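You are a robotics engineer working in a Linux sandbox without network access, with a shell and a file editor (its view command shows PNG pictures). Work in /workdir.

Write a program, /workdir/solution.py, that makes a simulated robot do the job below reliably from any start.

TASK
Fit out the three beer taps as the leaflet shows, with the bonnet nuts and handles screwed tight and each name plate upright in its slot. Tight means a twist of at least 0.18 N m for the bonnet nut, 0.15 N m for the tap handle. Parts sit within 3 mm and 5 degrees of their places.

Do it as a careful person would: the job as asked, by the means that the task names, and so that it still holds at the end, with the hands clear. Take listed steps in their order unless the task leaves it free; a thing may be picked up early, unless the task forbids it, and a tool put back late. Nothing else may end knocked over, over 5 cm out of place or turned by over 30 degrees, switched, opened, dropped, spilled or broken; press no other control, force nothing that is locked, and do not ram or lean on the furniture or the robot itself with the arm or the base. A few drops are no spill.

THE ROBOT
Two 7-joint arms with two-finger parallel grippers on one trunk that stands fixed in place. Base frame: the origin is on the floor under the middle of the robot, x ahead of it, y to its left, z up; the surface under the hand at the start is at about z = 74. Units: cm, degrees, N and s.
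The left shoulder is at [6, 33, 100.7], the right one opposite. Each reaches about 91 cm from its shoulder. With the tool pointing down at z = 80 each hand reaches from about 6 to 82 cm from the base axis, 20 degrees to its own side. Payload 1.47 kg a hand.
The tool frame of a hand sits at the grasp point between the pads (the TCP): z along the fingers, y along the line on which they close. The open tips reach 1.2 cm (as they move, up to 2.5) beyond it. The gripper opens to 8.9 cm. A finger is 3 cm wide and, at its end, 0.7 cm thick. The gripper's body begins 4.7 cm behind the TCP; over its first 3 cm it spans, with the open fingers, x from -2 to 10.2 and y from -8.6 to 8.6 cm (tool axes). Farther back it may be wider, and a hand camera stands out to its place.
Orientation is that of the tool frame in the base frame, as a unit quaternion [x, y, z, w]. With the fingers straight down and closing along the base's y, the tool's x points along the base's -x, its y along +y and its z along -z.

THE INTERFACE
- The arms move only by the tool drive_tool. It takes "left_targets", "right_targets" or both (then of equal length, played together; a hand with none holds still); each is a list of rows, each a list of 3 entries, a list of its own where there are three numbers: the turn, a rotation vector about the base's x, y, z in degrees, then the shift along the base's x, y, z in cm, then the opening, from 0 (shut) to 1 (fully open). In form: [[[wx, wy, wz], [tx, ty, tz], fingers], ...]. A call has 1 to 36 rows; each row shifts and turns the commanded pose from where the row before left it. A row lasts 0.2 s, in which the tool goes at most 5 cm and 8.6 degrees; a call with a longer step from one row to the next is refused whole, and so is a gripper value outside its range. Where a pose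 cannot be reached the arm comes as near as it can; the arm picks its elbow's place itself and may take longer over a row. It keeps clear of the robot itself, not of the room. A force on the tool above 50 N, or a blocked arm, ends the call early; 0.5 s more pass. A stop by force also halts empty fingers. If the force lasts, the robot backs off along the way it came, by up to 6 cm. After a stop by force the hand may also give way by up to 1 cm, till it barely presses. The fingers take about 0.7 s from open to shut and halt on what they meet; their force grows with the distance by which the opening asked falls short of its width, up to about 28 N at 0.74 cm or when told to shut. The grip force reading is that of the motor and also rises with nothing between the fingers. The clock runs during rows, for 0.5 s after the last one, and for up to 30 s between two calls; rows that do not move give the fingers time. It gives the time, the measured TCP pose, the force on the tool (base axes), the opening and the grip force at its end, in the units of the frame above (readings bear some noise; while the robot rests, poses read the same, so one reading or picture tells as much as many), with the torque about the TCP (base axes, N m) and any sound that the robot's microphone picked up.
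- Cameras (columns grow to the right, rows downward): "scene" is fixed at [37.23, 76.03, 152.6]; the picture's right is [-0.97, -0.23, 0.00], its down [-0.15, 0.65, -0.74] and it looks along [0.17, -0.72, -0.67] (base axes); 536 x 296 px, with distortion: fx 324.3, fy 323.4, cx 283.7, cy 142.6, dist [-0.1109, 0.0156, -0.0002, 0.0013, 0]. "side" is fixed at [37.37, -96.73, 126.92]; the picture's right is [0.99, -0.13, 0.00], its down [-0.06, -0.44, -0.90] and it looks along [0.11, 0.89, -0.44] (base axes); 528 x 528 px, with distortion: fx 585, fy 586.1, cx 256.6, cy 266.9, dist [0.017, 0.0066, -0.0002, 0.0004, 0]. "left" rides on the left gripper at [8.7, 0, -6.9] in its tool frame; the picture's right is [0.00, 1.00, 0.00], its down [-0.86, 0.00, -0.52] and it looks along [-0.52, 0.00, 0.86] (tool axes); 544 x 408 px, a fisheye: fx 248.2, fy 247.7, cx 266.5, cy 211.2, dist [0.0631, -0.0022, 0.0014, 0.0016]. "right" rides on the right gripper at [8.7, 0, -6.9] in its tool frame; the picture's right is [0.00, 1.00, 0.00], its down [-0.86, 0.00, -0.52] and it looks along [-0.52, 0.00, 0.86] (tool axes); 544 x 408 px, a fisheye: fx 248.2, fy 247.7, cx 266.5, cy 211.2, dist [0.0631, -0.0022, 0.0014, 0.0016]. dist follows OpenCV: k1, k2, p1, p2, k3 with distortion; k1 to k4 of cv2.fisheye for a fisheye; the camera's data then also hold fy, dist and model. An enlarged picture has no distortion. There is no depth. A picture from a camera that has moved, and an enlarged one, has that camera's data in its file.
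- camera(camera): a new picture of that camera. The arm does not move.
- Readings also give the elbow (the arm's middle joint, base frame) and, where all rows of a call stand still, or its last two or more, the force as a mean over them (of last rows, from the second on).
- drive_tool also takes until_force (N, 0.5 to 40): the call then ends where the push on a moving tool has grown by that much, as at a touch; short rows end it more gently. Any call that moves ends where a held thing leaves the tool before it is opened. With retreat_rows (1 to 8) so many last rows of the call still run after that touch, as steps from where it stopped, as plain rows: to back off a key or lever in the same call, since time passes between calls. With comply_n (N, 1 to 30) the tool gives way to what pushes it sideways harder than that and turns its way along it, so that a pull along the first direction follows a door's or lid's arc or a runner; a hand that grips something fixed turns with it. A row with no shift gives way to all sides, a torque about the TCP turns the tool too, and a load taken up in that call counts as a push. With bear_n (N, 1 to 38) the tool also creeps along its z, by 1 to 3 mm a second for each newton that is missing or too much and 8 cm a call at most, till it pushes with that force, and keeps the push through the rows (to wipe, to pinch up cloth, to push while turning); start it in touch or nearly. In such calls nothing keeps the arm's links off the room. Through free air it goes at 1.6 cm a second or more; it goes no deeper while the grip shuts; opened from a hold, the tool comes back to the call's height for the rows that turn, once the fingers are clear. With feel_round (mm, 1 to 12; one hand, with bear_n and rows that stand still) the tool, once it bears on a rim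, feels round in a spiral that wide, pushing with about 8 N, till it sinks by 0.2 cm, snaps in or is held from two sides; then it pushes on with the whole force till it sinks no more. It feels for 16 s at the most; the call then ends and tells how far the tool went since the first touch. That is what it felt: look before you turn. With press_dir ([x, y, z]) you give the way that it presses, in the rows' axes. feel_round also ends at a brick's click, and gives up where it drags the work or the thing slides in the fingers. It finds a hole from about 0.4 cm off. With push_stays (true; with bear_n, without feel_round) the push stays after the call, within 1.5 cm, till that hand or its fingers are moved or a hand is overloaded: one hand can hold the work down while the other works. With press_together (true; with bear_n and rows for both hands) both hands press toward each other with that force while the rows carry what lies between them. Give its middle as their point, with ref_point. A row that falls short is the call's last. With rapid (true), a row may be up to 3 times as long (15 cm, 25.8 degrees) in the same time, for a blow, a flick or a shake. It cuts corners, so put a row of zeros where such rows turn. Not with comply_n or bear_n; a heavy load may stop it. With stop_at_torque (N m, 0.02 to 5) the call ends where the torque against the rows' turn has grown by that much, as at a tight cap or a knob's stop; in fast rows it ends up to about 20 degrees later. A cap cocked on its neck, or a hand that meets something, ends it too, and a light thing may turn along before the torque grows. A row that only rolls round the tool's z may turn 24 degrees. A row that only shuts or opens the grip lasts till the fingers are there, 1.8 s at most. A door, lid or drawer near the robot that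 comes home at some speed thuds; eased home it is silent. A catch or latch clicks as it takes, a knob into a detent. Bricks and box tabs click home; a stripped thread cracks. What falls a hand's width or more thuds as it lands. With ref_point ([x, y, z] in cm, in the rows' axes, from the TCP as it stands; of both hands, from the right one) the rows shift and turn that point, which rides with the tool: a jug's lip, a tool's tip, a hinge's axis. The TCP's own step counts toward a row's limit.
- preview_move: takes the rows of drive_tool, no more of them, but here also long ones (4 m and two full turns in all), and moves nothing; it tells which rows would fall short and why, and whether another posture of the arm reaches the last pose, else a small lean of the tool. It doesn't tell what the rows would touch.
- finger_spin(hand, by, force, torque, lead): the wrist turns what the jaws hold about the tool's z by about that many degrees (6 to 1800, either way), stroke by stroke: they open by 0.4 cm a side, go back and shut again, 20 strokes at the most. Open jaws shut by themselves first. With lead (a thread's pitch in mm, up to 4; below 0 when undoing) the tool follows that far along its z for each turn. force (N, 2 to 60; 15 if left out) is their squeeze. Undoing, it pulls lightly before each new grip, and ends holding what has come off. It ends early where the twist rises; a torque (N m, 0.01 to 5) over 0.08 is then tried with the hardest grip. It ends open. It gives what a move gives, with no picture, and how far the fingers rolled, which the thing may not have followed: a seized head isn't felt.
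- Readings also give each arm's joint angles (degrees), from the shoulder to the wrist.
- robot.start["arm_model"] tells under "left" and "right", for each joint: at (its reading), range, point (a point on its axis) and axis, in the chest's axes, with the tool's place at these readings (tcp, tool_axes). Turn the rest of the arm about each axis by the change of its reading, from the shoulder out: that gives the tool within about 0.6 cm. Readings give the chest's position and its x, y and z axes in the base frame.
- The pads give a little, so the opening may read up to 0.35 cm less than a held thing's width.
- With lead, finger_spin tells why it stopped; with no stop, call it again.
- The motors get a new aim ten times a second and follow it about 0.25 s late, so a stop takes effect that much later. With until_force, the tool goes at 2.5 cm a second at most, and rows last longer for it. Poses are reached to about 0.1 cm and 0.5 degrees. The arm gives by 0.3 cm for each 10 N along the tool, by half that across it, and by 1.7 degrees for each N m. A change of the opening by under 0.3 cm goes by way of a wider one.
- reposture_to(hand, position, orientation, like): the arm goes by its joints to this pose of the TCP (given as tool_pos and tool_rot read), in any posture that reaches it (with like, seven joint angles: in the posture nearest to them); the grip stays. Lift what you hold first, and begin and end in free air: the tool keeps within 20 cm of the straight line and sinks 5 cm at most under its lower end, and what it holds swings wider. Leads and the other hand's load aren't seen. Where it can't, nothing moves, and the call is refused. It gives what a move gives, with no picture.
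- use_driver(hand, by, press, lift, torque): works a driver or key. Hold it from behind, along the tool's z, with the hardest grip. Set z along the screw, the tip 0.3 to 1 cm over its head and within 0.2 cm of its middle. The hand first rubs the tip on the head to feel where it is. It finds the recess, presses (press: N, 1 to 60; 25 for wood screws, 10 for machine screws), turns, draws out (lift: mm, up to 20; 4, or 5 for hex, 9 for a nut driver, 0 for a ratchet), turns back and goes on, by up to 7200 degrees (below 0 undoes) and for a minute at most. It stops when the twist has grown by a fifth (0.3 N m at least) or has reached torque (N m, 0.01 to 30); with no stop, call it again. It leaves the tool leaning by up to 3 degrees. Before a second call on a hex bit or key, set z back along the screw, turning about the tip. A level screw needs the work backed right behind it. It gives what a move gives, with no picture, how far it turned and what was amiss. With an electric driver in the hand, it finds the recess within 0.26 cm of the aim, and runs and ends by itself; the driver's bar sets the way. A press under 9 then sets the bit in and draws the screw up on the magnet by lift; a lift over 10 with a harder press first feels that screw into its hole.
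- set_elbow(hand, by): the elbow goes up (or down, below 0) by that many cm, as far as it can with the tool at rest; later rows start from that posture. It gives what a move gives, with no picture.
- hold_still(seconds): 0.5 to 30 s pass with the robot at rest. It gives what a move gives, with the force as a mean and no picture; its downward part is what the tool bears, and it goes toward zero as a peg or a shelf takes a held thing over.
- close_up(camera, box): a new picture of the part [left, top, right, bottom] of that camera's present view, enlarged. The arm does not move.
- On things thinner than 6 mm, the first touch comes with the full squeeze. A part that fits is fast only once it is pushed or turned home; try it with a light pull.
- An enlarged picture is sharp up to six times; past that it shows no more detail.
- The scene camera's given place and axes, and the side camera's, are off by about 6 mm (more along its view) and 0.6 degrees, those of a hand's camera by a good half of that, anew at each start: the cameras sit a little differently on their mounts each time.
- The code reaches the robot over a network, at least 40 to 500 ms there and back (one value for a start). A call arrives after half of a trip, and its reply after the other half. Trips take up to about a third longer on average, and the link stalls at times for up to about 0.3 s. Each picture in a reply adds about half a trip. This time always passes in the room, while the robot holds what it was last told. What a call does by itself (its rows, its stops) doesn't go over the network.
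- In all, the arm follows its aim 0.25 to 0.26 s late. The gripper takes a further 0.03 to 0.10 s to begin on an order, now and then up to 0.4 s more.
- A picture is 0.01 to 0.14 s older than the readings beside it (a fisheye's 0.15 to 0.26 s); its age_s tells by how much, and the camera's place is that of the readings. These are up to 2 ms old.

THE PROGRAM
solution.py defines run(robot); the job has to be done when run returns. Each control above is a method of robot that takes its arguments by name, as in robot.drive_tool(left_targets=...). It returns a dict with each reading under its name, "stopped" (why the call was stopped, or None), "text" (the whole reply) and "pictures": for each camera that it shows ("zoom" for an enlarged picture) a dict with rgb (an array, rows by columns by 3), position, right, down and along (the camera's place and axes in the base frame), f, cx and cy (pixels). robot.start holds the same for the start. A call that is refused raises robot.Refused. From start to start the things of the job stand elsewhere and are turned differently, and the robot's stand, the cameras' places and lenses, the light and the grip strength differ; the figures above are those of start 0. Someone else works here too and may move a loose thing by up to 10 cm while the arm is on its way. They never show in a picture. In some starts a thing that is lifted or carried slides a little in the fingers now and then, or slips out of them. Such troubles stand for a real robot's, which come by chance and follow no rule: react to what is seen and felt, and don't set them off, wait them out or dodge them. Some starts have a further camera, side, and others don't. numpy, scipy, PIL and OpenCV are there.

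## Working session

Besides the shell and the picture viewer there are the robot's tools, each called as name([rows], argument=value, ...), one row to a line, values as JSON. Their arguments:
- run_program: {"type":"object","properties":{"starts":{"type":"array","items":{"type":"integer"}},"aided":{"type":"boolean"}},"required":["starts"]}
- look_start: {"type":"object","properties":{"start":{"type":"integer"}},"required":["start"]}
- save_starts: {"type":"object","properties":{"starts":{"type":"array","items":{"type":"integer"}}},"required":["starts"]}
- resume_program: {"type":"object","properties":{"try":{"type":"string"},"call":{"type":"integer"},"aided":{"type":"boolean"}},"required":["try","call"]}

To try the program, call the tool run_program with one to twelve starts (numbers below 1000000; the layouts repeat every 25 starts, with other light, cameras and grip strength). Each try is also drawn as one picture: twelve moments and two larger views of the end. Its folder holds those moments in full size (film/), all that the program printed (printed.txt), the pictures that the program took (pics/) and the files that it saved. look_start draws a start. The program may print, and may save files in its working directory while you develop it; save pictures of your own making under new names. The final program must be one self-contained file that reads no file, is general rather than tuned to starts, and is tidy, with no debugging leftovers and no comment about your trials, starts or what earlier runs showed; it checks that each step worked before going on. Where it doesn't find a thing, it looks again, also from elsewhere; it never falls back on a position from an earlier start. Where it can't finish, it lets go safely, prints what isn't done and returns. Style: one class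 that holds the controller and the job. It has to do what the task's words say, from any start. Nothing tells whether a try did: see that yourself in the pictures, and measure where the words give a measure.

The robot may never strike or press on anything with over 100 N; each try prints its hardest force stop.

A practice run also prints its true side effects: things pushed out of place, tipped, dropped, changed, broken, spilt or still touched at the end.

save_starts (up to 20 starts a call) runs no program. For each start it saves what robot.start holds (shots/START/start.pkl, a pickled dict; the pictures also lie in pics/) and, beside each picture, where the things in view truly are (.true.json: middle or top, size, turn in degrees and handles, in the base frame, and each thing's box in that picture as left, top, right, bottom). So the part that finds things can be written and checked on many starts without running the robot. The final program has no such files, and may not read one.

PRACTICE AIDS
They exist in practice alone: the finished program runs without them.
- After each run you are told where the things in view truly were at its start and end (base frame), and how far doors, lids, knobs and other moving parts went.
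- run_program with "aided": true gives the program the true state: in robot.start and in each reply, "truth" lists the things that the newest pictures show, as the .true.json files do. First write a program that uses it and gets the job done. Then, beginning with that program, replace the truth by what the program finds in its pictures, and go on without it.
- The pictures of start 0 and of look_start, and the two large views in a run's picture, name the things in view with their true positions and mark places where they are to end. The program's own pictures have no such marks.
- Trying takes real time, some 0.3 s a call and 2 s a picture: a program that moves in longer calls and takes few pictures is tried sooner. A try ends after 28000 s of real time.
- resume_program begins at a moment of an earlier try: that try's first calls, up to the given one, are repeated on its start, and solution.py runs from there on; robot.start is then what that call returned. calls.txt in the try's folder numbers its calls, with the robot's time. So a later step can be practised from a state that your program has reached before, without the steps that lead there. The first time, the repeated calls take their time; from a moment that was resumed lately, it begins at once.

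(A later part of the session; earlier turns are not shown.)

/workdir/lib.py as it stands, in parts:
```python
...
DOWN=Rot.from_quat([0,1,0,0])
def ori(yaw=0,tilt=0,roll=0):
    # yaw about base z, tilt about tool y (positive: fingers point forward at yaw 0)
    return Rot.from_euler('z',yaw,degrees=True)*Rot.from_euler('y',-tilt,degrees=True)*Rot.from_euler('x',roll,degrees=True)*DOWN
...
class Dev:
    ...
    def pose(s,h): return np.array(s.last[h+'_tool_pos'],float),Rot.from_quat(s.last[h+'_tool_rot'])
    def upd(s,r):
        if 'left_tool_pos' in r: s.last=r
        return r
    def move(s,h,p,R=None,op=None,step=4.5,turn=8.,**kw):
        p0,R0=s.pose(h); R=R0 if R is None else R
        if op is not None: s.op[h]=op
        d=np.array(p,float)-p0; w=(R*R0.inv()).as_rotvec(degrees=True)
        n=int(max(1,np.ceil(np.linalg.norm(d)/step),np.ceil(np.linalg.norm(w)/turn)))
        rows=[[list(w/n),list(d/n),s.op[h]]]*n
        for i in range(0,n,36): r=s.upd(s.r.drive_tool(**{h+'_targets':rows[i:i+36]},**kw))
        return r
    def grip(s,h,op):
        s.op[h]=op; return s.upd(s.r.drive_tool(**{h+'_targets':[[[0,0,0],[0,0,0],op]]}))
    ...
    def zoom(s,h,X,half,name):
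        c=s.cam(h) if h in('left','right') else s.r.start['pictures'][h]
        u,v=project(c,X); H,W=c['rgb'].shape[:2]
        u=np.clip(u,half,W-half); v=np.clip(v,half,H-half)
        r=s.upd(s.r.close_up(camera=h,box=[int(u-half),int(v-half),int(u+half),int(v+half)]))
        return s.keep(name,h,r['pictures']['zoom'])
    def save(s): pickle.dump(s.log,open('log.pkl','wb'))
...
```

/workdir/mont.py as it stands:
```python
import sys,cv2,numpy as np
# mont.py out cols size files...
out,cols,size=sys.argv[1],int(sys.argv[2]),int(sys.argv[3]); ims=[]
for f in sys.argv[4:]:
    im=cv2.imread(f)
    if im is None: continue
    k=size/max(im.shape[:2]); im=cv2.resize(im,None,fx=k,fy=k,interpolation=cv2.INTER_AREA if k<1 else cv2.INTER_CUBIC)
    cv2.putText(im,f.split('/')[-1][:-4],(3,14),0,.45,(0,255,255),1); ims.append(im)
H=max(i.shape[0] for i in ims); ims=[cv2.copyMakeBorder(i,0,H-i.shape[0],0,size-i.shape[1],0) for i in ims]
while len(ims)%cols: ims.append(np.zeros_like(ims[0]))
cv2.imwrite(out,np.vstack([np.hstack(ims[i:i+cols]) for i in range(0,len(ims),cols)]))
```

run_program(starts=[0], aided=true)

```text
start 0: the program ran to its end; ended at 236 s after 107 calls; force stops 0; side effects: tap handle2 is still touched; picture: runs/011_start0/film.png
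truly, at the start (base frame, cm): slotted oak rail middle [43.5, 1.9, 74.8], turned -89.0 degrees; ball washer middle [53.8, -11.1, 74.4], turned -88.0 degrees; lever collar middle [52.8, 6.4, 74.5], turned -14.0 degrees; name plate middle [67.0, -36.0, 77.6], turned -90.0 degrees; ball washer middle [50.5, 1.0, 74.4], turned -127.0 degrees; lever collar middle [65.6, 23.2, 74.5], turned -19.0 degrees; name plate middle [57.0, -26.0, 77.6], turned -90.0 degrees; ball washer middle [55.6, 20.5, 74.4], turned 121.0 degrees; lever collar middle [35.4, 13.1, 74.5], turned -86.0 degrees; name plate middle [62.0, -31.0, 77.6], turned -90.0 degrees; bonnet nut middle [36.6, 3.0, 75.0], turned 18.0 degrees; tap handle middle [65.6, 37.0, 79.6], turned 131.0 degrees; bonnet nut middle [48.7, -20.5, 75.0], turned 22.0 degrees; tap handle middle [67.8, 31.1, 79.6], turned -98.0 degrees; bonnet nut middle [62.5, -48.8, 75.0], turned 9.0 degrees; tap handle middle [49.9, 29.8, 78.7], turned 33.0 degrees
truly, at the end (base frame, cm): slotted oak rail middle [43.5, 1.9, 74.8], turned -89.0 degrees; ball washer middle [53.8, -11.1, 74.4], turned -88.0 degrees; lever collar middle [52.8, 6.4, 74.5], turned -14.0 degrees; name plate middle [67.0, -36.0, 77.6], turned -90.0 degrees; ball washer middle [50.5, 1.0, 74.4], turned -127.0 degrees; lever collar middle [65.6, 23.2, 74.5], turned -19.0 degrees; name plate middle [57.0, -26.0, 77.6], turned -90.0 degrees; ball washer middle [63.4, 30.6, 75.7], turned 79.0 degrees; lever collar middle [59.4, 6.0, 74.9], turned 153.0 degrees; name plate middle [62.0, -31.0, 77.6], turned -90.0 degrees; bonnet nut middle [56.8, 11.0, 83.5], turned 47.0 degrees; tap handle middle [65.6, 37.0, 79.6], turned 131.0 degrees; bonnet nut middle [48.7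, -20.5, 75.0], turned 22.0 degrees; tap handle middle [67.8, 31.1, 79.6], turned -98.0 degrees; bonnet nut middle [62.5, -48.8, 75.0], turned 9.0 degrees; tap handle middle [56.7, 11.0, 89.6], turned 33.0 degrees
02, 0.02, -0.01] op 2.51 26.0 J [44.2, 24.0, -23.5, 104.5, 11.5, 54.3, -89.2] None
creep t 195.8 [56.76, 10.95, 86.67] [-0.579, 0.816, 0.004, -0.002] F [-1.5, 2.2, 0.1] T [0.06, 0.01, 0.04] op 2.51 26.2 J [43.5, 23.9, -22.6, 104.5, 11.0, 54.2, -93.2] None
creep t 196.9 [56.75, 10.95, 86.67] [-0.552, 0.834, 0.003, -0.002] F [-0.9, 2.5, 0.7] T [0.03, -0.02, 0.04] op 2.51 26.4 J [42.9, 23.8, -21.9, 104.6, 10.7, 54.1, -96.6] None
creep t 198.1 [56.75, 10.96, 86.67] [-0.52, 0.854, 0.003, -0.002] F [-1.4, 3.3, 0.7] T [0.08, 0.0, 0.03] op 2.51 26.6 J [42.1, 23.6, -21.1, 104.6, 10.3, 54.0, -100.7] None
creep t 199.3 [56.74, 10.95, 86.66] [-0.491, 0.871, 0.003, -0.002] F [-1.5, 3.4, 0.3] T [0.02, -0.03, -0.04] op 2.51 26.0 J [41.5, 23.5, -20.3, 104.7, 9.8, 54.0, -104.3] None
creep t 200.4 [56.74, 10.96, 86.66] [-0.461, 0.887, 0.002, -0.003] F [-3.2, 2.7, 1.4] T [0.14, 0.05, 0.04] op 2.51 26.0 J [42.9, 23.8, -21.9, 104.6, 10.8, 54.1, -108.9] None
creep t 201.6 [56.74, 10.96, 86.66] [-0.431, 0.902, 0.004, -0.003] F [-1.5, 2.6, 0.5] T [0.03, 0.0, 0.02] op 2.51 26.3 J [42.3, 23.7, -21.2, 104.6, 10.3, 54.1, -112.3] None
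creep t 202.7 [56.73, 10.96, 86.66] [-0.398, 0.917, 0.004, -0.003] F [-0.3, 2.7, 0.1] T [0.09, 0.01, -0.02] op 2.51 26.5 J [41.5, 23.6, -20.4, 104.6, 9.9, 54.1, -116.3] None
grip t 210.6 [35.59, 13.05, 76.89] [-0.258, 0.966, 0.002, 0.0] F [0.5, 0.1, -0.1] T [0.0, -0.01, 0.01] op 1.88 27.8 J [47.6, 3.6, -13.3, 152.3, 1.8, 24.5, -117.3] None
over t 214.0 [57.08, 10.87, 90.03] [-0.258, 0.966, 0.0, -0.001] F [0.4, -0.5, -0.4] T [0.03, 0.03, 0.02] op 1.88 28.1 J [40.3, 21.1, -19.2, 102.0, 8.1, 58.3, -132.1] None
c1 t 215.8 [57.03, 10.84, 89.83] [-0.258, 0.966, -0.001, -0.001] F [1.1, -0.4, 0.2] T [0.01, -0.03, 0.01] op 1.88 28.3 J [40.0, 21.1, -18.8, 102.3, 8.0, 57.9, -132.0] stopped in row 6 (left hand): the force on the tool changed by as much as was asked; the commanded pose now lies on the row's line, as far along as the tool got
grip t 225.5 [50.07, 29.91, 83.49] [-0.26, 0.966, 0.0, 0.001] F [0.0, 0.1, 0.6] T [-0.04, -0.04, 0.0] op 2.79 28.1 J [28.6, 7.0, -24.6, 133.2, 4.5, 40.4, -149.1] None
over t 230.1 [56.88, 11.05, 97.28] [-0.259, 0.966, 0.001, -0.001] F [-0.1, 0.2, -1.0] T [-0.03, -0.01, -0.05] op 2.79 27.8 J [39.6, 17.0, -18.8, 95.3, 5.7, 68.9, -130.5] None
h1 t 235.2 [56.89, 11.07, 94.31] [-0.259, 0.966, 0.001, -0.001] F [0.6, 0.5, -0.8] T [0.01, 0.0, -0.01] op 2.79 27.6 J [39.2, 18.1, -18.2, 98.7, 6.1, 64.4, -130.8] None
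real 237.55869817733765
```

```bash
cd /workdir; d=$(ls -d runs/*_start0|tail -1); sed 's/J \[.*\] //' $d/printed.txt | cut -c1-175 | head -30; tail -3 $d/calls.txt; python3 mont.py pics/m.png 3 480 $d/n_*.png $d/c_*.png $d/h_*.png
```

```text
grip t 6.9 [55.72, 20.41, 76.69] [-0.255, 0.967, 0.0, 0.0] F [0.0, 0.4, -0.4] T [-0.03, -0.03, -0.02] op 1.69 27.1 None
over t 9.8 [57.06, 11.19, 89.93] [-0.26, 0.966, 0.0, 0.002] F [0.7, 0.9, -0.5] T [-0.03, 0.01, 0.03] op 1.69 27.4 None
w1 t 12.3 [57.14, 11.14, 89.58] [-0.259, 0.966, -0.001, 0.001] F [-0.2, -0.9, 1.2] T [-0.02, -0.02, 0.04] op 1.69 28.0 stopped in row 9 (left hand): the force on the tool chan
w2 t 13.8 [57.14, 11.14, 89.54] [-0.259, 0.966, -0.001, 0.001] F [0.4, -0.3, -0.6] T [0.02, -0.01, 0.01] op 1.69 28.2 stopped in row 4 (left hand): the force on the tool chang
real 19.948818922042847
grip t 20.7 [36.76, 3.11, 77.18] [-0.26, 0.966, 0.001, -0.003] F [0.7, -1.6, 0.6] T [0.01, 0.0, 0.01] op 2.67 27.4 None
over t 24.0 [57.14, 11.01, 90.6] [-0.258, 0.966, -0.002, -0.002] F [0.7, -0.1, 0.0] T [0.06, -0.01, 0.01] op 2.67 27.9 None
n1 t 27.0 [57.29, 11.04, 88.57] [-0.259, 0.966, -0.001, -0.001] F [0.4, 0.7, -0.3] T [0.03, 0.04, 0.0] op 2.67 28.1 stopped in row 11 (left hand): the force on the tool change
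back t 29.4 [57.2, 11.03, 88.52] [0.858, -0.514, -0.001, -0.002] F [-1.1, -0.5, -0.4] T [0.01, 0.01, 0.02] op 3.57 0.2 None
stroke 132 t 32.6 [57.21, 11.04, 88.53] [0.124, 0.992, -0.002, 0.001] F [0.5, -0.5, 2.6] T [-0.02, -0.03, -0.01] op 2.62 8.0 None
stroke 264 t 38.1 [57.22, 11.08, 88.46] [0.123, 0.992, 0.001, 0.001] F [-0.8, 0.2, -0.5] T [-0.02, -0.02, -0.02] op 2.41 0.0 None
stroke 396 t 43.7 [57.19, 10.99, 88.42] [0.124, 0.992, 0.001, 0.001] F [-0.1, -0.2, -0.2] T [0.0, -0.04, -0.03] op 2.41 0.1 None
stroke 528 t 49.2 [57.15, 11.02, 88.31] [0.123, 0.992, 0.002, 0.001] F [0.5, -0.1, 0.5] T [0.01, -0.01, 0.01] op 2.42 0.0 None
stroke 660 t 55.1 [57.26, 11.14, 88.26] [0.125, 0.992, 0.001, 0.001] F [0.7, -0.4, 0.5] T [-0.05, 0.01, 0.01] op 2.4 0.0 None
stroke 792 t 60.6 [57.18, 11.04, 88.17] [0.123, 0.992, 0.001, 0.001] F [0.6, -0.1, 1.1] T [0.03, 0.01, -0.04] op 2.39 0.0 None
stroke 924 t 66.2 [57.15, 11.07, 88.1] [0.123, 0.992, 0.001, 0.001] F [-0.2, -0.1, 0.1] T [0.02, 0.01, -0.03] op 2.41 0.0 None
stroke 1056 t 72.0 [57.19, 11.03, 88.06] [0.123, 0.992, 0.002, 0.001] F [-0.9, -0.1, -0.3] T [-0.03, 0.04, -0.02] op 2.4 0.0 None
stroke 1188 t 77.4 [57.19, 11.0, 88.0] [0.124, 0.992, 0.001, 0.001] F [-0.2, 0.3, 0.6] T [0.02, -0.02, -0.03] op 2.4 0.0 None
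stroke 1320 t 82.9 [57.19, 11.0, 87.96] [0.122, 0.993, 0.002, 0.001] F [-0.5, 0.4, 0.6] T [0.02, -0.01, -0.01] op 2.4 0.1 None
stroke 1452 t 88.5 [57.18, 10.95, 87.89] [0.125, 0.992, 0.001, 0.001] F [-0.2, -0.7, 0.8] T [0.05, -0.03, -0.02] op 2.4 0.1 None
stroke 1584 t 93.9 [57.17, 10.97, 87.83] [0.125, 0.992, 0.001, 0.001] F [0.0, -0.6, -0.3] T [-0.01, -0.03, 0.01] op 2.4 0.0 None
stroke 1716 t 99.5 [57.12, 11.05, 87.73] [0.125, 0.992, 0.002, 0.0] F [-0.6, 0.4, -0.3] T [-0.01, 0.0, 0.03] op 2.41 0.0 None
stroke 1848 t 105.0 [57.17, 11.03, 87.72] [0.123, 0.992, 0.001, 0.0] F [-0.8, -0.8, -0.2] T [-0.01, -0.02, -0.01] op 2.42 0.1 None
stroke 1980 t 110.5 [57.22, 11.03, 87.67] [0.125, 0.992, 0.001, 0.001] F [0.0, -0.2, -0.1] T [-0.01, 0.01, 0.01] op 2.39 0.0 None
stroke 2112 t 116.2 [57.25, 11.05, 87.64] [0.123, 0.992, 0.002, 0.001] F [0.4, 0.1, 0.6] T [0.0, -0.01, 0.02] op 2.42 0.1 None
stroke 2244 t 121.9 [57.21, 11.04, 87.51] [0.124, 0.992, 0.002, 0.001] F [-0.4, -0.2, -0.2] T [0.01, 0.0, -0.01] op 2.4 0.1 None
stroke 2376 t 127.3 [57.21, 11.11, 87.43] [0.125, 0.992, 0.002, 0.001] F [-0.9, 0.6, 0.2] T [-0.04, -0.01, -0.02] op 2.36 0.0 None
stroke 2508 t 132.9 [57.23, 11.01, 87.4] [0.125, 0.992, 0.002, 0.001] F [-0.8, 0.7, -0.1] T [0.02, 0.01, 0.02] op 2.39 0.1 None
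stroke 2640 t 138.3 [57.21, 11.15, 87.32] [0.122, 0.993, 0.001, 0.002] F [1.4, -0.6, -0.7] T [0.01, -0.01, -0.03] op 2.41 0.1 None
stroke 2772 t 144.0 [57.2, 11.07, 87.26] [0.123, 0.992, 0.002, 0.002] F [-0.9, 1.0, 0.2] T [0.0, 0.01, 0.02] op 2.38 0.0 None
105 230.3 s close_up
106 235.2 s drive_tool
107 235.4 s close_up
```

View /workdir/pics/m.png

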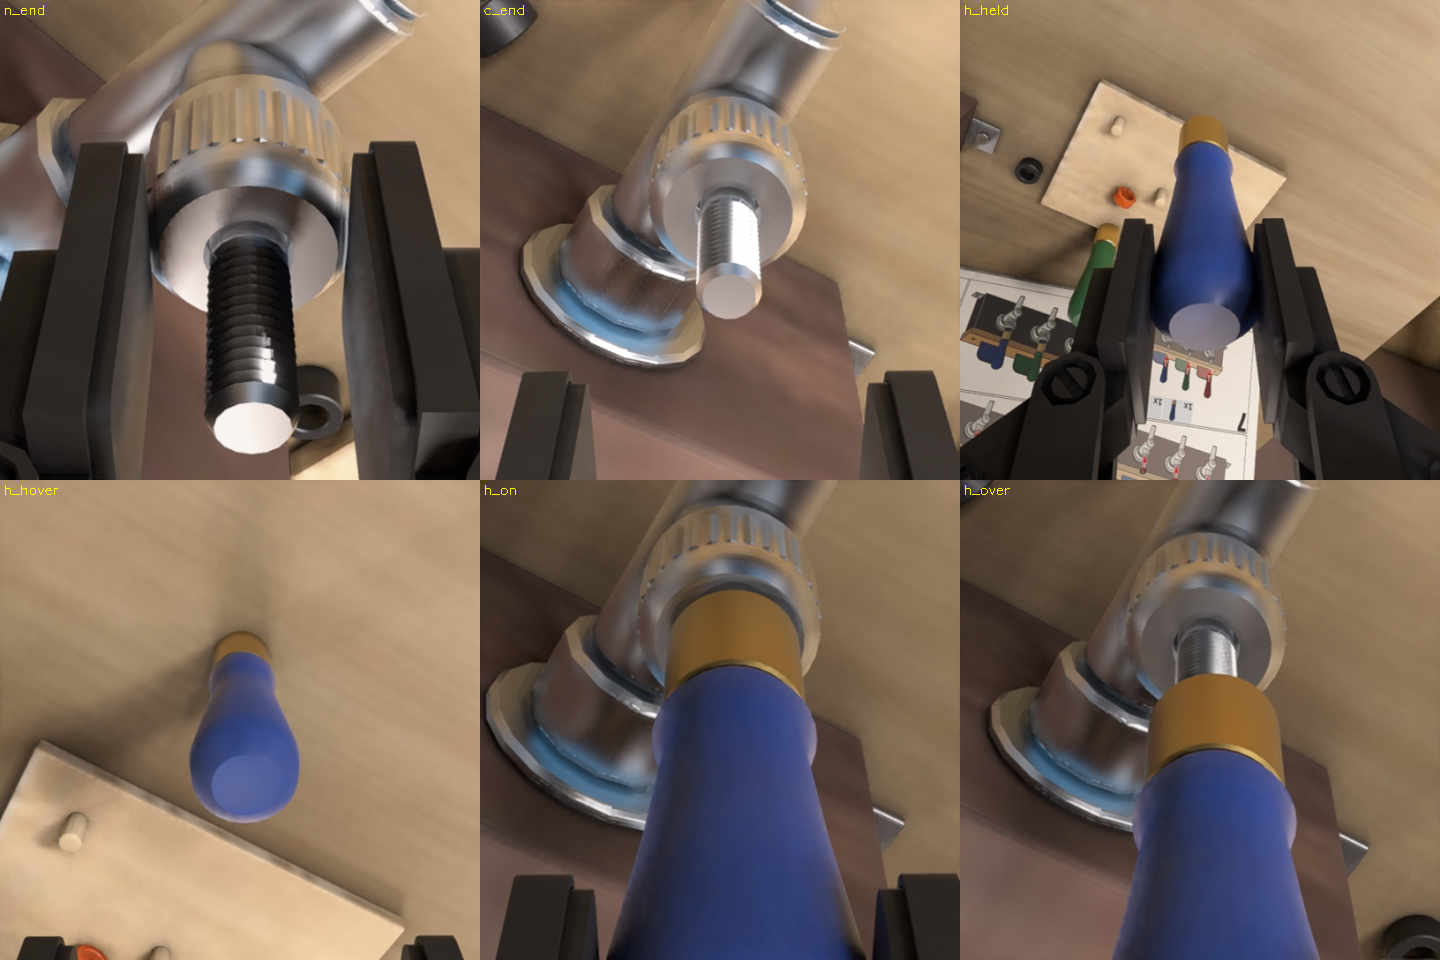

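```bash
cd /workdir; cat > solution.py <<'E'
import sys,os; sys.path.insert(0,'/workdir')
from lib import *
def run(robot):
    d=Dev(robot); h='left'; t0=time.time()
    Z=[0,0,0]
    def drive(rows,**kw):
        r=d.upd(robot.drive_tool(left_targets=rows,**kw)); d.op[h]=rows[-1][2]; return r
    def msg(r): return [l for l in r['text'].split('\n') if not l.startswith(('left_','right_','chest','clock','left joints'))]
    def st(tag,ref):
        p,Rr=d.pose(h); l=d.last; print(tag,l['clock'],(p-ref).round(2),(Rr*R.inv()).as_rotvec(degrees=True).round(1),'F',l['left_force'],'elb',l['left_elbow'],'' if not l['stopped'] else l['stopped'][:60])
    d.move('right',[30,-45,108])
    L=np.array([56.95,11.06,0])
    R=ori(30)
    d.move(h,[55.7,20.5,93],R,.35); d.go(h,[55.7,20.5,76.7],R,fix=1); d.grip(h,0); st('grip',[55.7,20.5,76.7]); d.move(h,[55.7,20.5,93])
    T=L+[0,0,90.2]
    d.move(h,T,R); st('over',T)
    for i in range(2): drive([[Z,Z,0]]); st('zero',T)
    for i in range(5):
        e=T-d.pose(h)[0]; drive([[Z,list(e),0]]); st('corr',T)
    for i in range(4):
        drive([[Z,[.03,0,0],0]]); st('+.03x',T)
    for i in range(4):
        drive([[Z,[0,-.03,0],0]]); st('-.03y',T)
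    for i in range(2):
        drive([[Z,[0,0,-.1],0]]*2); st('-.2z',T)
    p,_=d.pose(h); d.zoom(h,p-[0,0,2.6],45,'w_over')
    r=drive([[Z,Z,0]]*5,bear_n=8,feel_round=3); st('feel',T); print(msg(r))
    p,_=d.pose(h); d.zoom(h,p-[0,0,2.6],45,'w_feel')
    print('real',time.time()-t0)
    d.save()
E
```

```text
(no output)
```

run_program(starts=[0], aided=true)

```text
start 0: the program ran to its end; ended at 39 s after 28 calls; force stops 0; side effects: tap washer2 is still touched; picture: runs/012_start0/film.png
truly, at the start (base frame, cm): slotted oak rail middle [43.5, 1.9, 74.8], turned -89.0 degrees; ball washer middle [53.8, -11.1, 74.4], turned -88.0 degrees; lever collar middle [52.8, 6.4, 74.5], turned -14.0 degrees; name plate middle [67.0, -36.0, 77.6], turned -90.0 degrees; ball washer middle [50.5, 1.0, 74.4], turned -127.0 degrees; lever collar middle [65.6, 23.2, 74.5], turned -19.0 degrees; name plate middle [57.0, -26.0, 77.6], turned -90.0 degrees; ball washer middle [55.6, 20.5, 74.4], turned 121.0 degrees; lever collar middle [35.4, 13.1, 74.5], turned -86.0 degrees; name plate middle [62.0, -31.0, 77.6], turned -90.0 degrees; bonnet nut middle [36.6, 3.0, 75.0], turned 18.0 degrees; tap handle middle [65.6, 37.0, 79.6], turned 131.0 degrees; bonnet nut middle [48.7, -20.5, 75.0], turned 22.0 degrees; tap handle middle [67.8, 31.1, 79.6], turned -98.0 degrees; bonnet nut middle [62.5, -48.8, 75.0], turned 9.0 degrees; tap handle middle [49.9, 29.8, 78.7], turned 33.0 degrees
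truly, at the end (base frame, cm): slotted oak rail middle [43.5, 1.9, 74.8], turned -89.0 degrees; ball washer middle [53.8, -11.1, 74.4], turned -88.0 degrees; lever collar middle [52.8, 6.4, 74.5], turned -14.0 degrees; name plate middle [67.0, -36.0, 77.6], turned -90.0 degrees; ball washer middle [50.5, 1.0, 74.4], turned -127.0 degrees; lever collar middle [65.6, 23.2, 74.5], turned -19.0 degrees; name plate middle [57.0, -26.0, 77.6], turned -90.0 degrees; ball washer middle [56.9, 11.1, 83.2], turned 121.0 degrees; lever collar middle [35.4, 13.1, 74.5], turned -86.0 degrees; name plate middle [62.0, -31.0, 77.6], turned -90.0 degrees; bonnet nut middle [36.6, 3.0, 75.0], turned 18.0 degrees; tap handle middle [65.6, 37.0, 79.6], turned 131.0 degrees; bonnet nut middle [48.7, -20.5, 75.0], turned 22.0 degrees; tap handle middle [67.8, 31.1, 79.6], turned -98.0 degrees; bonnet nut middle [62.5, -48.8, 75.0], turned 9.0 degrees; tap handle middle [49.9, 29.8, 78.7], turned 33.0 degrees
grip 10.4 [ 0.02  0.08 -0.15] [-0.1  0.1  0.1] F [0.1, -0.9, -0.6] elb [21.85, 24.24, 124.76] 
over 13.4 [ 0.09  0.11 -0.02] [-0.   0.1  0.3] F [0.6, 0.0, -0.7] elb [18.51, 24.15, 126.27] 
zero 14.4 [ 0.01  0.05 -0.06] [-0.1  0.1  0.3] F [0.5, 0.7, 0.5] elb [18.62, 24.04, 126.28] 
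zero 15.4 [ 0.    0.04 -0.06] [-0.1  0.1  0.3] F [-0.2, -0.2, -0.2] elb [18.62, 24.04, 126.28] 
corr 16.3 [ 0.    0.05 -0.05] [-0.1  0.1  0.3] F [-0.3, 0.7, -0.2] elb [18.62, 24.04, 126.28] 
corr 17.2 [ 0.04 -0.09  0.04] [-0.1  0.1  0.3] F [-0.5, 0.2, -0.2] elb [18.4, 24.03, 126.53] 
corr 18.2 [-0.07 -0.03  0.06] [-0.1  0.1  0.3] F [-1.7, 0.6, -0.4] elb [18.37, 24.12, 126.15] 
corr 19.1 [ 0.05  0.12 -0.08] [-0.1  0.1  0.3] F [0.2, 0.0, -0.3] elb [18.3, 24.19, 126.3] 
corr 20.0 [-0.03 -0.08  0.06] [-0.1  0.1  0.3] F [-0.7, 0.1, -0.3] elb [18.37, 24.3, 126.52] 
+.03x 21.0 [-0.03 -0.1   0.05] [-0.1  0.1  0.3] F [0.1, -0.1, 0.6] elb [18.37, 24.3, 126.52] 
+.03x 22.1 [-0.03 -0.1   0.05] [-0.1  0.1  0.3] F [-0.6, 0.6, 0.8] elb [18.37, 24.3, 126.52] 
+.03x 23.0 [ 0.09 -0.08  0.03] [-0.1  0.1  0.3] F [0.2, -0.2, 0.1] elb [18.38, 24.2, 126.44] 
+.03x 23.9 [ 0.09 -0.08  0.04] [-0.1  0.1  0.3] F [0.6, 0.0, -0.4] elb [18.38, 24.2, 126.44] 
-.03y 24.9 [ 0.09 -0.08  0.04] [-0.1  0.1  0.3] F [-0.5, 0.7, -0.8] elb [18.38, 24.2, 126.44] 
-.03y 25.8 [ 0.12 -0.18  0.05] [-0.1  0.1  0.3] F [0.7, -0.4, 0.0] elb [18.33, 23.92, 126.14] 
-.03y 26.7 [ 0.12 -0.17  0.05] [-0.1  0.1  0.3] F [-0.3, -0.1, 0.0] elb [18.33, 23.92, 126.14] 
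-.03y 27.7 [ 0.12 -0.17  0.05] [-0.1  0.1  0.3] F [-0.8, -0.1, -0.1] elb [18.33, 23.92, 126.14] 
-.2z 28.9 [ 0.13 -0.21 -0.21] [-0.1  0.1  0.3] F [0.0, -0.1, 0.3] elb [18.32, 24.19, 126.29] 
-.2z 30.0 [ 0.12 -0.19 -0.3 ] [-0.1  0.1  0.3] F [-0.7, 0.1, 0.2] elb [18.32, 24.19, 126.29] 
feel 38.1 [ 0.    0.09 -4.85] [-0.4  0.2  0.3] F [-1.0, -0.7, -0.2] elb [19.98, 23.11, 125.32] stopped in row 5 (left hand): it sank and bears again, or is
['the left tool went since the first touch: [-0.22, 0.34, -4.2]', 'stopped in row 5 (left hand): it sank and bears again, or is held from two sides; the commanded pose is now the measured one']
real 49.42397356033325
```

```bash
cd /workdir; d=$(ls -d runs/*_start0|tail -1); head -12 $d/printed.txt; tail -3 $d/calls.txt
```

```text
grip 10.4 [ 0.02  0.08 -0.15] [-0.1  0.1  0.1] F [0.1, -0.9, -0.6] elb [21.85, 24.24, 124.76] 
over 13.4 [ 0.09  0.11 -0.02] [-0.   0.1  0.3] F [0.6, 0.0, -0.7] elb [18.51, 24.15, 126.27] 
zero 14.4 [ 0.01  0.05 -0.06] [-0.1  0.1  0.3] F [0.5, 0.7, 0.5] elb [18.62, 24.04, 126.28] 
zero 15.4 [ 0.    0.04 -0.06] [-0.1  0.1  0.3] F [-0.2, -0.2, -0.2] elb [18.62, 24.04, 126.28] 
corr 16.3 [ 0.    0.05 -0.05] [-0.1  0.1  0.3] F [-0.3, 0.7, -0.2] elb [18.62, 24.04, 126.28] 
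corr 17.2 [ 0.04 -0.09  0.04] [-0.1  0.1  0.3] F [-0.5, 0.2, -0.2] elb [18.4, 24.03, 126.53] 
corr 18.2 [-0.07 -0.03  0.06] [-0.1  0.1  0.3] F [-1.7, 0.6, -0.4] elb [18.37, 24.12, 126.15] 
corr 19.1 [ 0.05  0.12 -0.08] [-0.1  0.1  0.3] F [0.2, 0.0, -0.3] elb [18.3, 24.19, 126.3] 
corr 20.0 [-0.03 -0.08  0.06] [-0.1  0.1  0.3] F [-0.7, 0.1, -0.3] elb [18.37, 24.3, 126.52] 
+.03x 21.0 [-0.03 -0.1   0.05] [-0.1  0.1  0.3] F [0.1, -0.1, 0.6] elb [18.37, 24.3, 126.52] 
+.03x 22.1 [-0.03 -0.1   0.05] [-0.1  0.1  0.3] F [-0.6, 0.6, 0.8] elb [18.37, 24.3, 126.52] 
+.03x 23.0 [ 0.09 -0.08  0.03] [-0.1  0.1  0.3] F [0.2, -0.2, 0.1] elb [18.38, 24.2, 126.44] 
26 30.2 s close_up
27 38.1 s drive_tool
28 38.3 s close_up
```

```bash
cd /workdir
cat > solution.py <<'E'
import sys,os; sys.path.insert(0,'/workdir')
from lib import *
def run(robot):
    d=Dev(robot); h='left'; t0=time.time(); d.op[h]=0
    Z=[0,0,0]
    def drive(rows,**kw):
        r=d.upd(robot.drive_tool(left_targets=rows,**kw)); d.op[h]=rows[-1][2]; return r
    def msg(r): return [l for l in r['text'].split('\n') if not l.startswith(('left_','right_','chest','clock','left joints'))]
    def st(tag):
        p,Rr=d.pose(h); l=d.last; print(tag,l['clock'],(p-L).round(2),(Rr*DOWN.inv()).as_rotvec(degrees=True).round(1),'F',l['left_force'],'T',l['left_wrist_torque'],l['left_opening'],l['left_gripper_force'],l['left_joint angles'][6],'' if not l['stopped'] else l['stopped'][25:90])
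    L=np.array([56.95,11.06,0])
    R=ori(30)
    def pick(xy,z,op):
        d.move(h,[*xy,93],R,op); d.move(h,[*xy,z],R); d.grip(h,0); st('grip'); d.move(h,[*xy,max(93,z+15)])
    d.grip(h,.35); d.move(h,L+[0,0,93])
    pick([36.74,3.01],77.0,.5)
    d.move(h,L+[0,0,90.5],ori(110)); d.move(h,L+[0,0,88.9]); st('over')
    r=drive([[Z,Z,0]]*2,bear_n=8,feel_round=3); st('feel'); print(msg(r))
    tot=0; pitch=.1
    op_open=3.5/8.88; op_shut=2.3/8.88
    for i in range(30):
        dz=pitch*20/360
        r=drive([[Z,Z,op_shut]]*3+[[[0,0,-20],[0,0,-dz],op_shut]]*6,stop_at_torque=.1); tot+=120
        st(f'stroke {tot}')
        if r['stopped']: break
        drive([[Z,Z,op_open]]*2+[[[0,0,20],Z,op_open]]*6)
    print('real',time.time()-t0)
    for i in range(8):
        r=drive([[[0,0,-2],Z,0]]*2); st('creep')
        if abs(r['left_wrist_torque'][2])>.3: break
    d.grip(h,.5); d.move(h,L+[0,0,93],R)
    pick([35.52,13.1],76.8,.35)
    d.move(h,L+[0,0,91],R); d.move(h,L+[0,0,90.0],R)
    r=drive([[Z,Z,0]]*2,bear_n=8,feel_round=3); st('feel'); print(msg(r))
    d.grip(h,.35); d.move(h,L+[0,0,93],R); d.zoom(h,L+[0,0,85],55,f'c_end')
    pick([50.02,29.8],83.5,.55)
    d.move(h,L+[0,0,98],ori(300-180)); d.move(h,L+[0,0,96.7],ori(280)); st('over')
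    r=drive([[Z,Z,0]]*2,bear_n=8,feel_round=3); st('feel'); print(msg(r))
    print('real',time.time()-t0)
    d.save()
E
```

```text
(no output)
```

resume_program(try="runs/012_start0", call=27)

```text
start 0: the program ran to its end; ended at 231 s after 72 calls; force stops 0; side effects: tap handle2 is still touched; picture: runs/013_start0/film.png
truly, at the start (base frame, cm): slotted oak rail middle [43.5, 1.9, 74.8], turned -89.0 degrees; ball washer middle [53.8, -11.1, 74.4], turned -88.0 degrees; lever collar middle [52.8, 6.4, 74.5], turned -14.0 degrees; name plate middle [67.0, -36.0, 77.6], turned -90.0 degrees; ball washer middle [50.5, 1.0, 74.4], turned -127.0 degrees; lever collar middle [65.6, 23.2, 74.5], turned -19.0 degrees; name plate middle [57.0, -26.0, 77.6], turned -90.0 degrees; ball washer middle [55.6, 20.5, 74.4], turned 121.0 degrees; lever collar middle [35.4, 13.1, 74.5], turned -86.0 degrees; name plate middle [62.0, -31.0, 77.6], turned -90.0 degrees; bonnet nut middle [36.6, 3.0, 75.0], turned 18.0 degrees; tap handle middle [65.6, 37.0, 79.6], turned 131.0 degrees; bonnet nut middle [48.7, -20.5, 75.0], turned 22.0 degrees; tap handle middle [67.8, 31.1, 79.6], turned -98.0 degrees; bonnet nut middle [62.5, -48.8, 75.0], turned 9.0 degrees; tap handle middle [49.9, 29.8, 78.7], turned 33.0 degrees
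truly, at the end (base frame, cm): slotted oak rail middle [43.5, 1.9, 74.8], turned -89.0 degrees; ball washer middle [53.8, -11.1, 74.4], turned -88.0 degrees; lever collar middle [52.8, 6.4, 74.5], turned -14.0 degrees; name plate middle [67.0, -36.0, 77.6], turned -90.0 degrees; ball washer middle [50.5, 1.0, 74.4], turned -127.0 degrees; lever collar middle [65.6, 23.2, 74.5], turned -19.0 degrees; name plate middle [57.0, -26.0, 77.6], turned -90.0 degrees; ball washer middle [56.9, 11.1, 83.2], turned 120.0 degrees; lever collar middle [56.8, 10.9, 84.5], turned -84.0 degrees; name plate middle [62.0, -31.0, 77.6], turned -90.0 degrees; bonnet nut middle [56.8, 11.0, 83.0], turned 76.0 degrees; tap handle middle [65.6, 37.0, 79.6], turned 131.0 degrees; bonnet nut middle [48.7, -20.5, 75.0], turned 22.0 degrees; tap handle middle [67.8, 31.1, 79.6], turned -98.0 degrees; bonnet nut middle [62.5, -48.8, 75.0], turned 9.0 degrees; tap handle middle [56.9, 11.1, 91.7], turned -76.0 degrees
9 -164.4 
stroke 1560 134.8 [-1.100e-01 -5.000e-02  8.501e+01] [  0.2  -0.2 -10.1] F [3.9, -4.2, -1.0] T [-0.06, -0.06, 0.01] 2.62 11.1 -164.1 
stroke 1680 140.9 [-4.000e-02 -6.000e-02  8.493e+01] [  0.2  -0.2 -10.1] F [4.5, -3.2, 0.2] T [-0.1, -0.1, -0.02] 2.65 10.7 -164.0 
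stroke 1800 147.1 [-5.000e-02 -5.000e-02  8.484e+01] [  0.1  -0.2 -10.1] F [4.9, -3.2, -0.1] T [-0.09, -0.15, 0.02] 2.67 11.1 -163.9 
stroke 1920 153.6 [-1.000e-02 -6.000e-02  8.483e+01] [  0.1  -0.2 -10.4] F [5.7, -3.5, -0.1] T [-0.09, -0.11, 0.05] 2.65 10.9 -164.1 
stroke 2040 160.1 [-3.000e-02 -7.000e-02  8.471e+01] [  0.1  -0.3 -10.1] F [4.3, -3.2, -0.8] T [-0.11, -0.1, 0.03] 2.64 10.8 -163.9 
stroke 2160 166.4 [-2.000e-02 -6.000e-02  8.468e+01] [  0.   -0.1 -10.1] F [5.9, -3.4, 0.1] T [-0.1, -0.15, 0.08] 2.65 10.7 -163.9 
stroke 2280 171.2 [-0.19  0.15 84.58] [-1.000e-01  5.000e-01  1.059e+02] F [1.3, -0.9, 1.0] T [-0.03, 0.0, -0.08] 2.7 11.3 -54.9 nd): the torque grew by the amount asked; the commanded pose is n
real 189.63441586494446
creep 172.3 [-0.16  0.12 84.59] [ -0.3   0.5 102.1] F [0.7, -0.3, -1.2] T [0.02, 0.02, 0.24] 2.66 26.7 -58.3 
creep 173.5 [-0.16  0.14 84.59] [-0.3  0.4 98.4] F [1.6, -2.1, 0.6] T [0.04, -0.03, 0.2] 2.66 26.6 -61.8 
creep 174.7 [-0.15  0.17 84.59] [-0.1  0.5 94.5] F [0.0, 0.7, 0.5] T [0.01, -0.14, 0.25] 2.66 26.7 -65.5 
creep 175.8 [-0.14  0.16 84.59] [-0.3  0.4 90.6] F [2.2, -0.8, 0.0] T [-0.02, 0.05, 0.29] 2.69 26.8 -69.2 
creep 176.9 [-0.12  0.19 84.59] [-0.3  0.5 86.6] F [3.2, -0.3, 0.2] T [-0.04, -0.04, 0.35] 2.69 27.3 -72.9 
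grip 186.6 [-21.41   2.03  76.84] [ 0.1 -0.1 29.9] F [-0.3, -0.3, 0.0] T [-0.02, -0.01, -0.01] 1.87 27.9 -114.6 
feel 196.4 [-2.000e-02 -4.000e-02  8.677e+01] [ 0.  -0.1 29.9] F [0.0, -0.7, 1.6] T [0.04, 0.0, 0.01] 1.81 27.5 -125.3 nd): it sank and bears again, or is held from two sides; the comm
['the left tool went since the first touch: [-0.06, 0.0, -2.97]', 'stopped in row 2 (left hand): it sank and bears again, or is held from two sides; the commanded pose is now the measured one']
grip 204.0 [-6.84 18.76 83.46] [ 0.   0.3 30.3] F [0.2, 1.2, -0.5] T [0.0, -0.03, -0.06] 2.76 27.8 -146.1 
over 213.5 [-1.300e-01  1.000e-02  9.658e+01] [  0.    0.4 -79.9] F [0.0, -0.5, -0.4] T [0.02, 0.01, 0.02] 2.76 28.7 121.2 
feel 231.0 [-2.000e-02 -1.400e-01  9.602e+01] [  0.4  -0.1 -80.7] F [-1.3, 0.4, 8.2] T [0.0, 0.1, -0.01] 2.76 28.1 120.6 
['the left tool went since the first touch: [0.07, -0.12, -0.43]']
real 273.4832372665405
```

```bash
cd /workdir; d=$(ls -d runs/*_start0|tail -1); head -22 $d/printed.txt; tail -3 $d/calls.txt
```

```text
grip 47.1 [-20.24  -8.03  77.07] [-0.1 -0.1 29.7] F [0.0, -0.2, -0.8] T [-0.02, 0.01, -0.04] 2.69 27.6 -110.1 
over 52.6 [-1.000e-02  2.000e-02  8.888e+01] [-1.000e-01 -0.000e+00  1.101e+02] F [-0.2, 1.0, 0.2] T [0.02, 0.02, -0.02] 2.69 28.2 -54.0 
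feel 59.6 [-0.24  0.21 85.69] [ -0.    0.3 110.1] F [0.6, -0.4, 0.8] T [0.01, 0.02, 0.01] 2.69 27.7 -54.9 nd): it sank and bears again, or is held from two sides; the comm
['the left tool went since the first touch: [-0.3, 0.25, -2.67]', 'stopped in row 2 (left hand): it sank and bears again, or is held from two sides; the commanded pose is now the measured one']
stroke 120 62.5 [ 0.000e+00 -6.000e-02  8.564e+01] [ -0.1  -0.3 -10.2] F [7.0, -4.4, -5.1] T [-0.01, -0.19, 0.05] 2.66 12.1 -167.8 
stroke 240 68.6 [ 0.00e+00 -7.00e-02  8.56e+01] [  0.1  -0.3 -10.3] F [7.1, -4.3, 0.3] T [-0.07, -0.15, 0.04] 2.64 11.7 -167.0 
stroke 360 75.2 [ 4.000e-02 -7.000e-02  8.557e+01] [  0.1  -0.2 -10.1] F [6.3, -4.9, 0.0] T [-0.11, -0.16, -0.02] 2.66 11.1 -166.4 
stroke 480 81.7 [-7.00e-02 -7.00e-02  8.55e+01] [  0.1  -0.3 -10.2] F [4.5, -3.9, -0.6] T [-0.12, -0.11, 0.02] 2.65 10.9 -166.0 
stroke 600 87.8 [ 6.000e-02 -7.000e-02  8.545e+01] [  0.   -0.3 -10.3] F [6.4, -5.1, 0.3] T [-0.12, -0.12, 0.04] 2.63 11.5 -166.1 
stroke 720 94.0 [ 4.000e-02 -6.000e-02  8.536e+01] [ -0.1  -0.3 -10.3] F [6.5, -4.1, 0.9] T [-0.13, -0.15, 0.0] 2.64 10.6 -165.7 
stroke 840 99.7 [ 5.000e-02 -8.000e-02  8.529e+01] [  0.1  -0.5 -10.1] F [6.6, -5.5, 0.0] T [-0.1, -0.15, 0.06] 2.64 11.3 -165.1 
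stroke 960 105.8 [ 4.000e-02 -9.000e-02  8.522e+01] [  0.1  -0.3 -10.3] F [6.3, -5.1, 0.1] T [-0.11, -0.17, 0.07] 2.63 11.5 -165.0 
stroke 1080 111.4 [-4.000e-02 -6.000e-02  8.521e+01] [  0.1  -0.5 -10.1] F [4.4, -3.6, 0.6] T [-0.11, -0.12, 0.03] 2.62 11.1 -164.5 
stroke 1200 117.2 [-5.000e-02 -6.000e-02  8.517e+01] [  0.1  -0.5 -10.2] F [4.4, -4.2, 0.5] T [-0.09, -0.08, 0.03] 2.62 11.6 -164.4 
stroke 1320 123.3 [ 0.000e+00 -8.000e-02  8.507e+01] [  0.   -0.3 -10.2] F [4.3, -4.2, 0.2] T [-0.09, -0.13, 0.04] 2.66 11.3 -164.5 
stroke 1440 129.0 [ 6.000e-02 -7.000e-02  8.503e+01] [  0.1  -0.2 -10.2] F [8.0, -4.5, 0.1] T [-0.14, -0.17, 0.02] 2.63 10.9 -164.4 
stroke 1560 134.8 [-1.100e-01 -5.000e-02  8.501e+01] [  0.2  -0.2 -10.1] F [3.9, -4.2, -1.0] T [-0.06, -0.06, 0.01] 2.62 11.1 -164.1 
stroke 1680 140.9 [-4.000e-02 -6.000e-02  8.493e+01] [  0.2  -0.2 -10.1] F [4.5, -3.2, 0.2] T [-0.1, -0.1, -0.02] 2.65 10.7 -164.0 
stroke 1800 147.1 [-5.000e-02 -5.000e-02  8.484e+01] [  0.1  -0.2 -10.1] F [4.9, -3.2, -0.1] T [-0.09, -0.15, 0.02] 2.67 11.1 -163.9 
stroke 1920 153.6 [-1.000e-02 -6.000e-02  8.483e+01] [  0.1  -0.2 -10.4] F [5.7, -3.5, -0.1] T [-0.09, -0.11, 0.05] 2.65 10.9 -164.1 
stroke 2040 160.1 [-3.000e-02 -7.000e-02  8.471e+01] [  0.1  -0.3 -10.1] F [4.3, -3.2, -0.8] T [-0.11, -0.1, 0.03] 2.64 10.8 -163.9 
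stroke 2160 166.4 [-2.000e-02 -6.000e-02  8.468e+01] [  0.   -0.1 -10.1] F [5.9, -3.4, 0.1] T [-0.1, -0.15, 0.08] 2.65 10.7 -163.9 
97 208.7 s drive_tool
98 213.5 s drive_tool
99 231.0 s drive_tool
```

```bash
cd /workdir; cat > solution.py <<'E'
import sys,os; sys.path.insert(0,'/workdir')
from lib import *
np.set_printoptions(suppress=True)
def run(robot):
    d=Dev(robot); h='left'; t0=time.time(); d.op[h]=0
    Z=[0,0,0]
    def drive(rows,**kw):
        r=d.upd(robot.drive_tool(left_targets=rows,**kw)); d.op[h]=rows[-1][2]; return r
    def msg(r): return [l for l in r['text'].split('\n') if not l.startswith(('left_','right_','chest','clock','left joints'))]
    def st(tag):
        p,Rr=d.pose(h); l=d.last; print(tag,l['clock'],(p-L).round(2),(Rr*DOWN.inv()).as_rotvec(degrees=True).round(1),'F',l['left_force'],'T',l['left_wrist_torque'],l['left_opening'],l['left_gripper_force'],l['left_joint angles'][6],'' if not l['stopped'] else l['stopped'][25:90])
    def tr():
        for t in robot.camera(camera='scene')['truth']:
            if t['name'] in('tap handle',) and t['centre'][2]>85: print('   ',t['centre'],t['yaw'],t['tilt'],t['foot_top_z'])
    L=np.array([56.95,11.06,0])
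    st('start'); d.zoom(h,L+[0,0,87],45,'a'); tr()
    r=drive([[Z,Z,0]]*2,bear_n=5,feel_round=2); st('feel'); print(msg(r)); d.zoom(h,L+[0,0,87],45,'b'); tr()
    tot=0
    op_open=3.7/8.88; op_shut=2.3/8.88
    for i in range(18):
        r=drive([[Z,Z,op_shut]]*3+[[[0,0,-22.5],[0,0,0],op_shut]]*12,stop_at_torque=.12,bear_n=2); tot+=270
        st(f'stroke {tot}')
        if i<3: print(msg(r)); tr()
        if r['stopped']: break
        drive([[Z,Z,op_open]]*2+[[[0,0,22.5],Z,op_open]]*12)
    print('real',time.time()-t0); tr()
    for i in range(8):
        r=drive([[[0,0,-2],Z,0]]*2); st('creep')
        if abs(r['left_wrist_torque'][2])>.25: break
    d.zoom(h,L+[0,0,86],45,'c')
    d.save()
E
```

```text
(no output)
```

resume_program(try="runs/013_start0", call=98, aided=true)

```text
start 0: the program ran to its end; ended at 385 s after 56 calls; force stops 0; side effects: tap handle2 is still touched; picture: runs/014_start0/film.png
truly, at the start (base frame, cm): slotted oak rail middle [43.5, 1.9, 74.8], turned -89.0 degrees; ball washer middle [53.8, -11.1, 74.4], turned -88.0 degrees; lever collar middle [52.8, 6.4, 74.5], turned -14.0 degrees; name plate middle [67.0, -36.0, 77.6], turned -90.0 degrees; ball washer middle [50.5, 1.0, 74.4], turned -127.0 degrees; lever collar middle [65.6, 23.2, 74.5], turned -19.0 degrees; name plate middle [57.0, -26.0, 77.6], turned -90.0 degrees; ball washer middle [55.6, 20.5, 74.4], turned 121.0 degrees; lever collar middle [35.4, 13.1, 74.5], turned -86.0 degrees; name plate middle [62.0, -31.0, 77.6], turned -90.0 degrees; bonnet nut middle [36.6, 3.0, 75.0], turned 18.0 degrees; tap handle middle [65.6, 37.0, 79.6], turned 131.0 degrees; bonnet nut middle [48.7, -20.5, 75.0], turned 22.0 degrees; tap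 handle middle [67.8, 31.1, 79.6], turned -98.0 degrees; bonnet nut middle [62.5, -48.8, 75.0], turned 9.0 degrees; tap handle middle [49.9, 29.8, 78.7], turned 33.0 degrees
truly, at the end (base frame, cm): slotted oak rail middle [43.5, 1.9, 74.8], turned -89.0 degrees; ball washer middle [53.8, -11.1, 74.4], turned -88.0 degrees; lever collar middle [52.8, 6.4, 74.5], turned -14.0 degrees; name plate middle [67.0, -36.0, 77.6], turned -90.0 degrees; ball washer middle [50.5, 1.0, 74.4], turned -127.0 degrees; lever collar middle [65.6, 23.2, 74.5], turned -19.0 degrees; name plate middle [57.0, -26.0, 77.6], turned -90.0 degrees; lever collar middle [56.8, 11.0, 84.5], turned -141.0 degrees; name plate middle [62.0, -31.0, 77.6], turned -90.0 degrees; bonnet nut middle [56.8, 11.0, 83.0], turned 77.0 degrees; tap handle middle [65.6, 37.0, 79.6], turned 131.0 degrees; bonnet nut middle [48.7, -20.5, 75.0], turned 22.0 degrees; tap handle middle [67.8, 31.1, 79.6], turned -98.0 degrees; bonnet nut middle [62.5, -48.8, 75.0], turned 9.0 degrees; tap handle middle [57.0, 11.1, 89.9], turned 99.0 degrees; leaflet middle [86.0, 31.3, 87.3], turned -75.0 degrees
.5, -1.0, 1.0] T [-0.12, -0.01, 0.01] 2.72 10.5 -142.0 
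stroke 1620 267.9 [ 0.16  0.16 93.41] [-0.6 -0.1  8.7] F [0.0, -1.5, 3.3] T [-0.1, -0.03, 0.04] 2.72 10.5 -141.6 
stroke 1890 276.1 [ 0.14  0.13 93.26] [-0.6  0.   8.7] F [-1.4, 0.0, 3.2] T [-0.03, -0.01, -0.01] 2.74 10.8 -141.5 
stroke 2160 284.9 [ 0.16  0.21 93.04] [-0.3 -0.1  8.8] F [0.0, -0.7, 0.3] T [-0.02, -0.01, 0.0] 2.71 10.8 -141.0 
stroke 2430 293.7 [ 0.2   0.21 92.89] [-0.5 -0.1  8.7] F [-1.3, -0.3, 3.9] T [0.01, -0.02, 0.05] 2.73 10.8 -141.1 
stroke 2700 302.5 [ 0.12  0.21 92.72] [-0.3 -0.2  8.6] F [0.5, -2.7, 1.1] T [-0.1, 0.0, -0.04] 2.72 10.8 -141.0 
stroke 2970 311.0 [ 0.16  0.19 92.61] [-0.2 -0.1  8.8] F [0.2, -0.2, 0.6] T [0.0, -0.02, 0.02] 2.69 10.9 -140.7 
stroke 3240 319.5 [ 0.23  0.2  92.52] [-0.5  0.   8.7] F [0.5, -1.5, 2.1] T [0.02, -0.01, 0.02] 2.75 10.6 -140.8 
stroke 3510 328.5 [ 0.13  0.14 92.38] [-0.3 -0.1  8.9] F [0.2, 0.1, 0.0] T [0.02, -0.04, 0.0] 2.7 10.7 -140.5 
stroke 3780 337.2 [ 0.22  0.18 92.15] [-0.3 -0.1  8.8] F [-0.7, -0.8, 1.1] T [-0.05, 0.01, -0.02] 2.71 11.1 -140.5 
stroke 4050 345.3 [ 0.22  0.17 91.98] [-0.7  0.   8.8] F [-0.1, -1.7, 0.9] T [-0.1, -0.02, 0.0] 2.71 11.4 -140.6 
stroke 4320 354.1 [ 0.17  0.14 91.78] [-0.3 -0.1  8.7] F [-1.5, -2.9, 2.4] T [-0.11, 0.0, 0.01] 2.71 11.2 -140.3 
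stroke 4590 362.8 [ 0.2   0.16 91.45] [-0.3  0.   8.7] F [-1.0, -2.3, 2.2] T [-0.03, -0.02, -0.02] 2.65 9.4 -140.2 
stroke 4860 371.4 [ 0.22  0.17 90.99] [-0.5 -0.3  8.7] F [-0.7, -0.8, 1.9] T [-0.01, -0.02, 0.03] 2.51 5.2 -140.0 
real 293.0306656360626
    [56.8, 11.0, 89.8] 130.0 0 [85.1, 94.6]
creep 376.7 [ 0.13  0.19 90.9 ] [ -0.8   0.3 -85.4] F [-2.5, 0.5, 0.3] T [-0.01, 0.07, -0.01] 2.6 26.1 115.9 
creep 377.9 [ 0.11  0.23 90.95] [ -0.8   0.3 -89.1] F [-1.5, -0.7, 0.4] T [-0.05, 0.05, -0.01] 2.6 26.9 112.2 
creep 379.0 [ 0.14  0.23 90.94] [ -0.6   0.3 -92.9] F [-3.0, -1.8, 0.3] T [-0.07, 0.1, -0.01] 2.6 27.0 108.4 
creep 380.1 [ 0.16  0.19 90.94] [ -0.6   0.4 -97.2] F [-2.7, -1.0, 0.2] T [-0.01, 0.15, 0.02] 2.6 27.3 104.4 
creep 381.3 [ 0.19  0.19 90.96] [  -0.7    0.1 -101. ] F [-1.7, -1.5, 0.0] T [-0.05, 0.09, -0.01] 2.6 26.9 100.6 
creep 382.4 [ 0.2   0.21 90.95] [  -0.1    0.4 -105. ] F [-1.5, -0.6, -0.3] T [-0.01, 0.05, -0.03] 2.6 26.8 97.3 
creep 383.5 [ 0.21  0.22 90.94] [  -0.1    0.4 -109.1] F [0.6, 0.5, -0.3] T [-0.01, 0.03, -0.03] 2.6 26.3 93.3 
creep 384.7 [ 0.19  0.22 90.88] [  -0.1    0.4 -113.1] F [-1.0, -0.4, -0.6] T [0.01, 0.0, 0.01] 2.6 26.5 89.4
```

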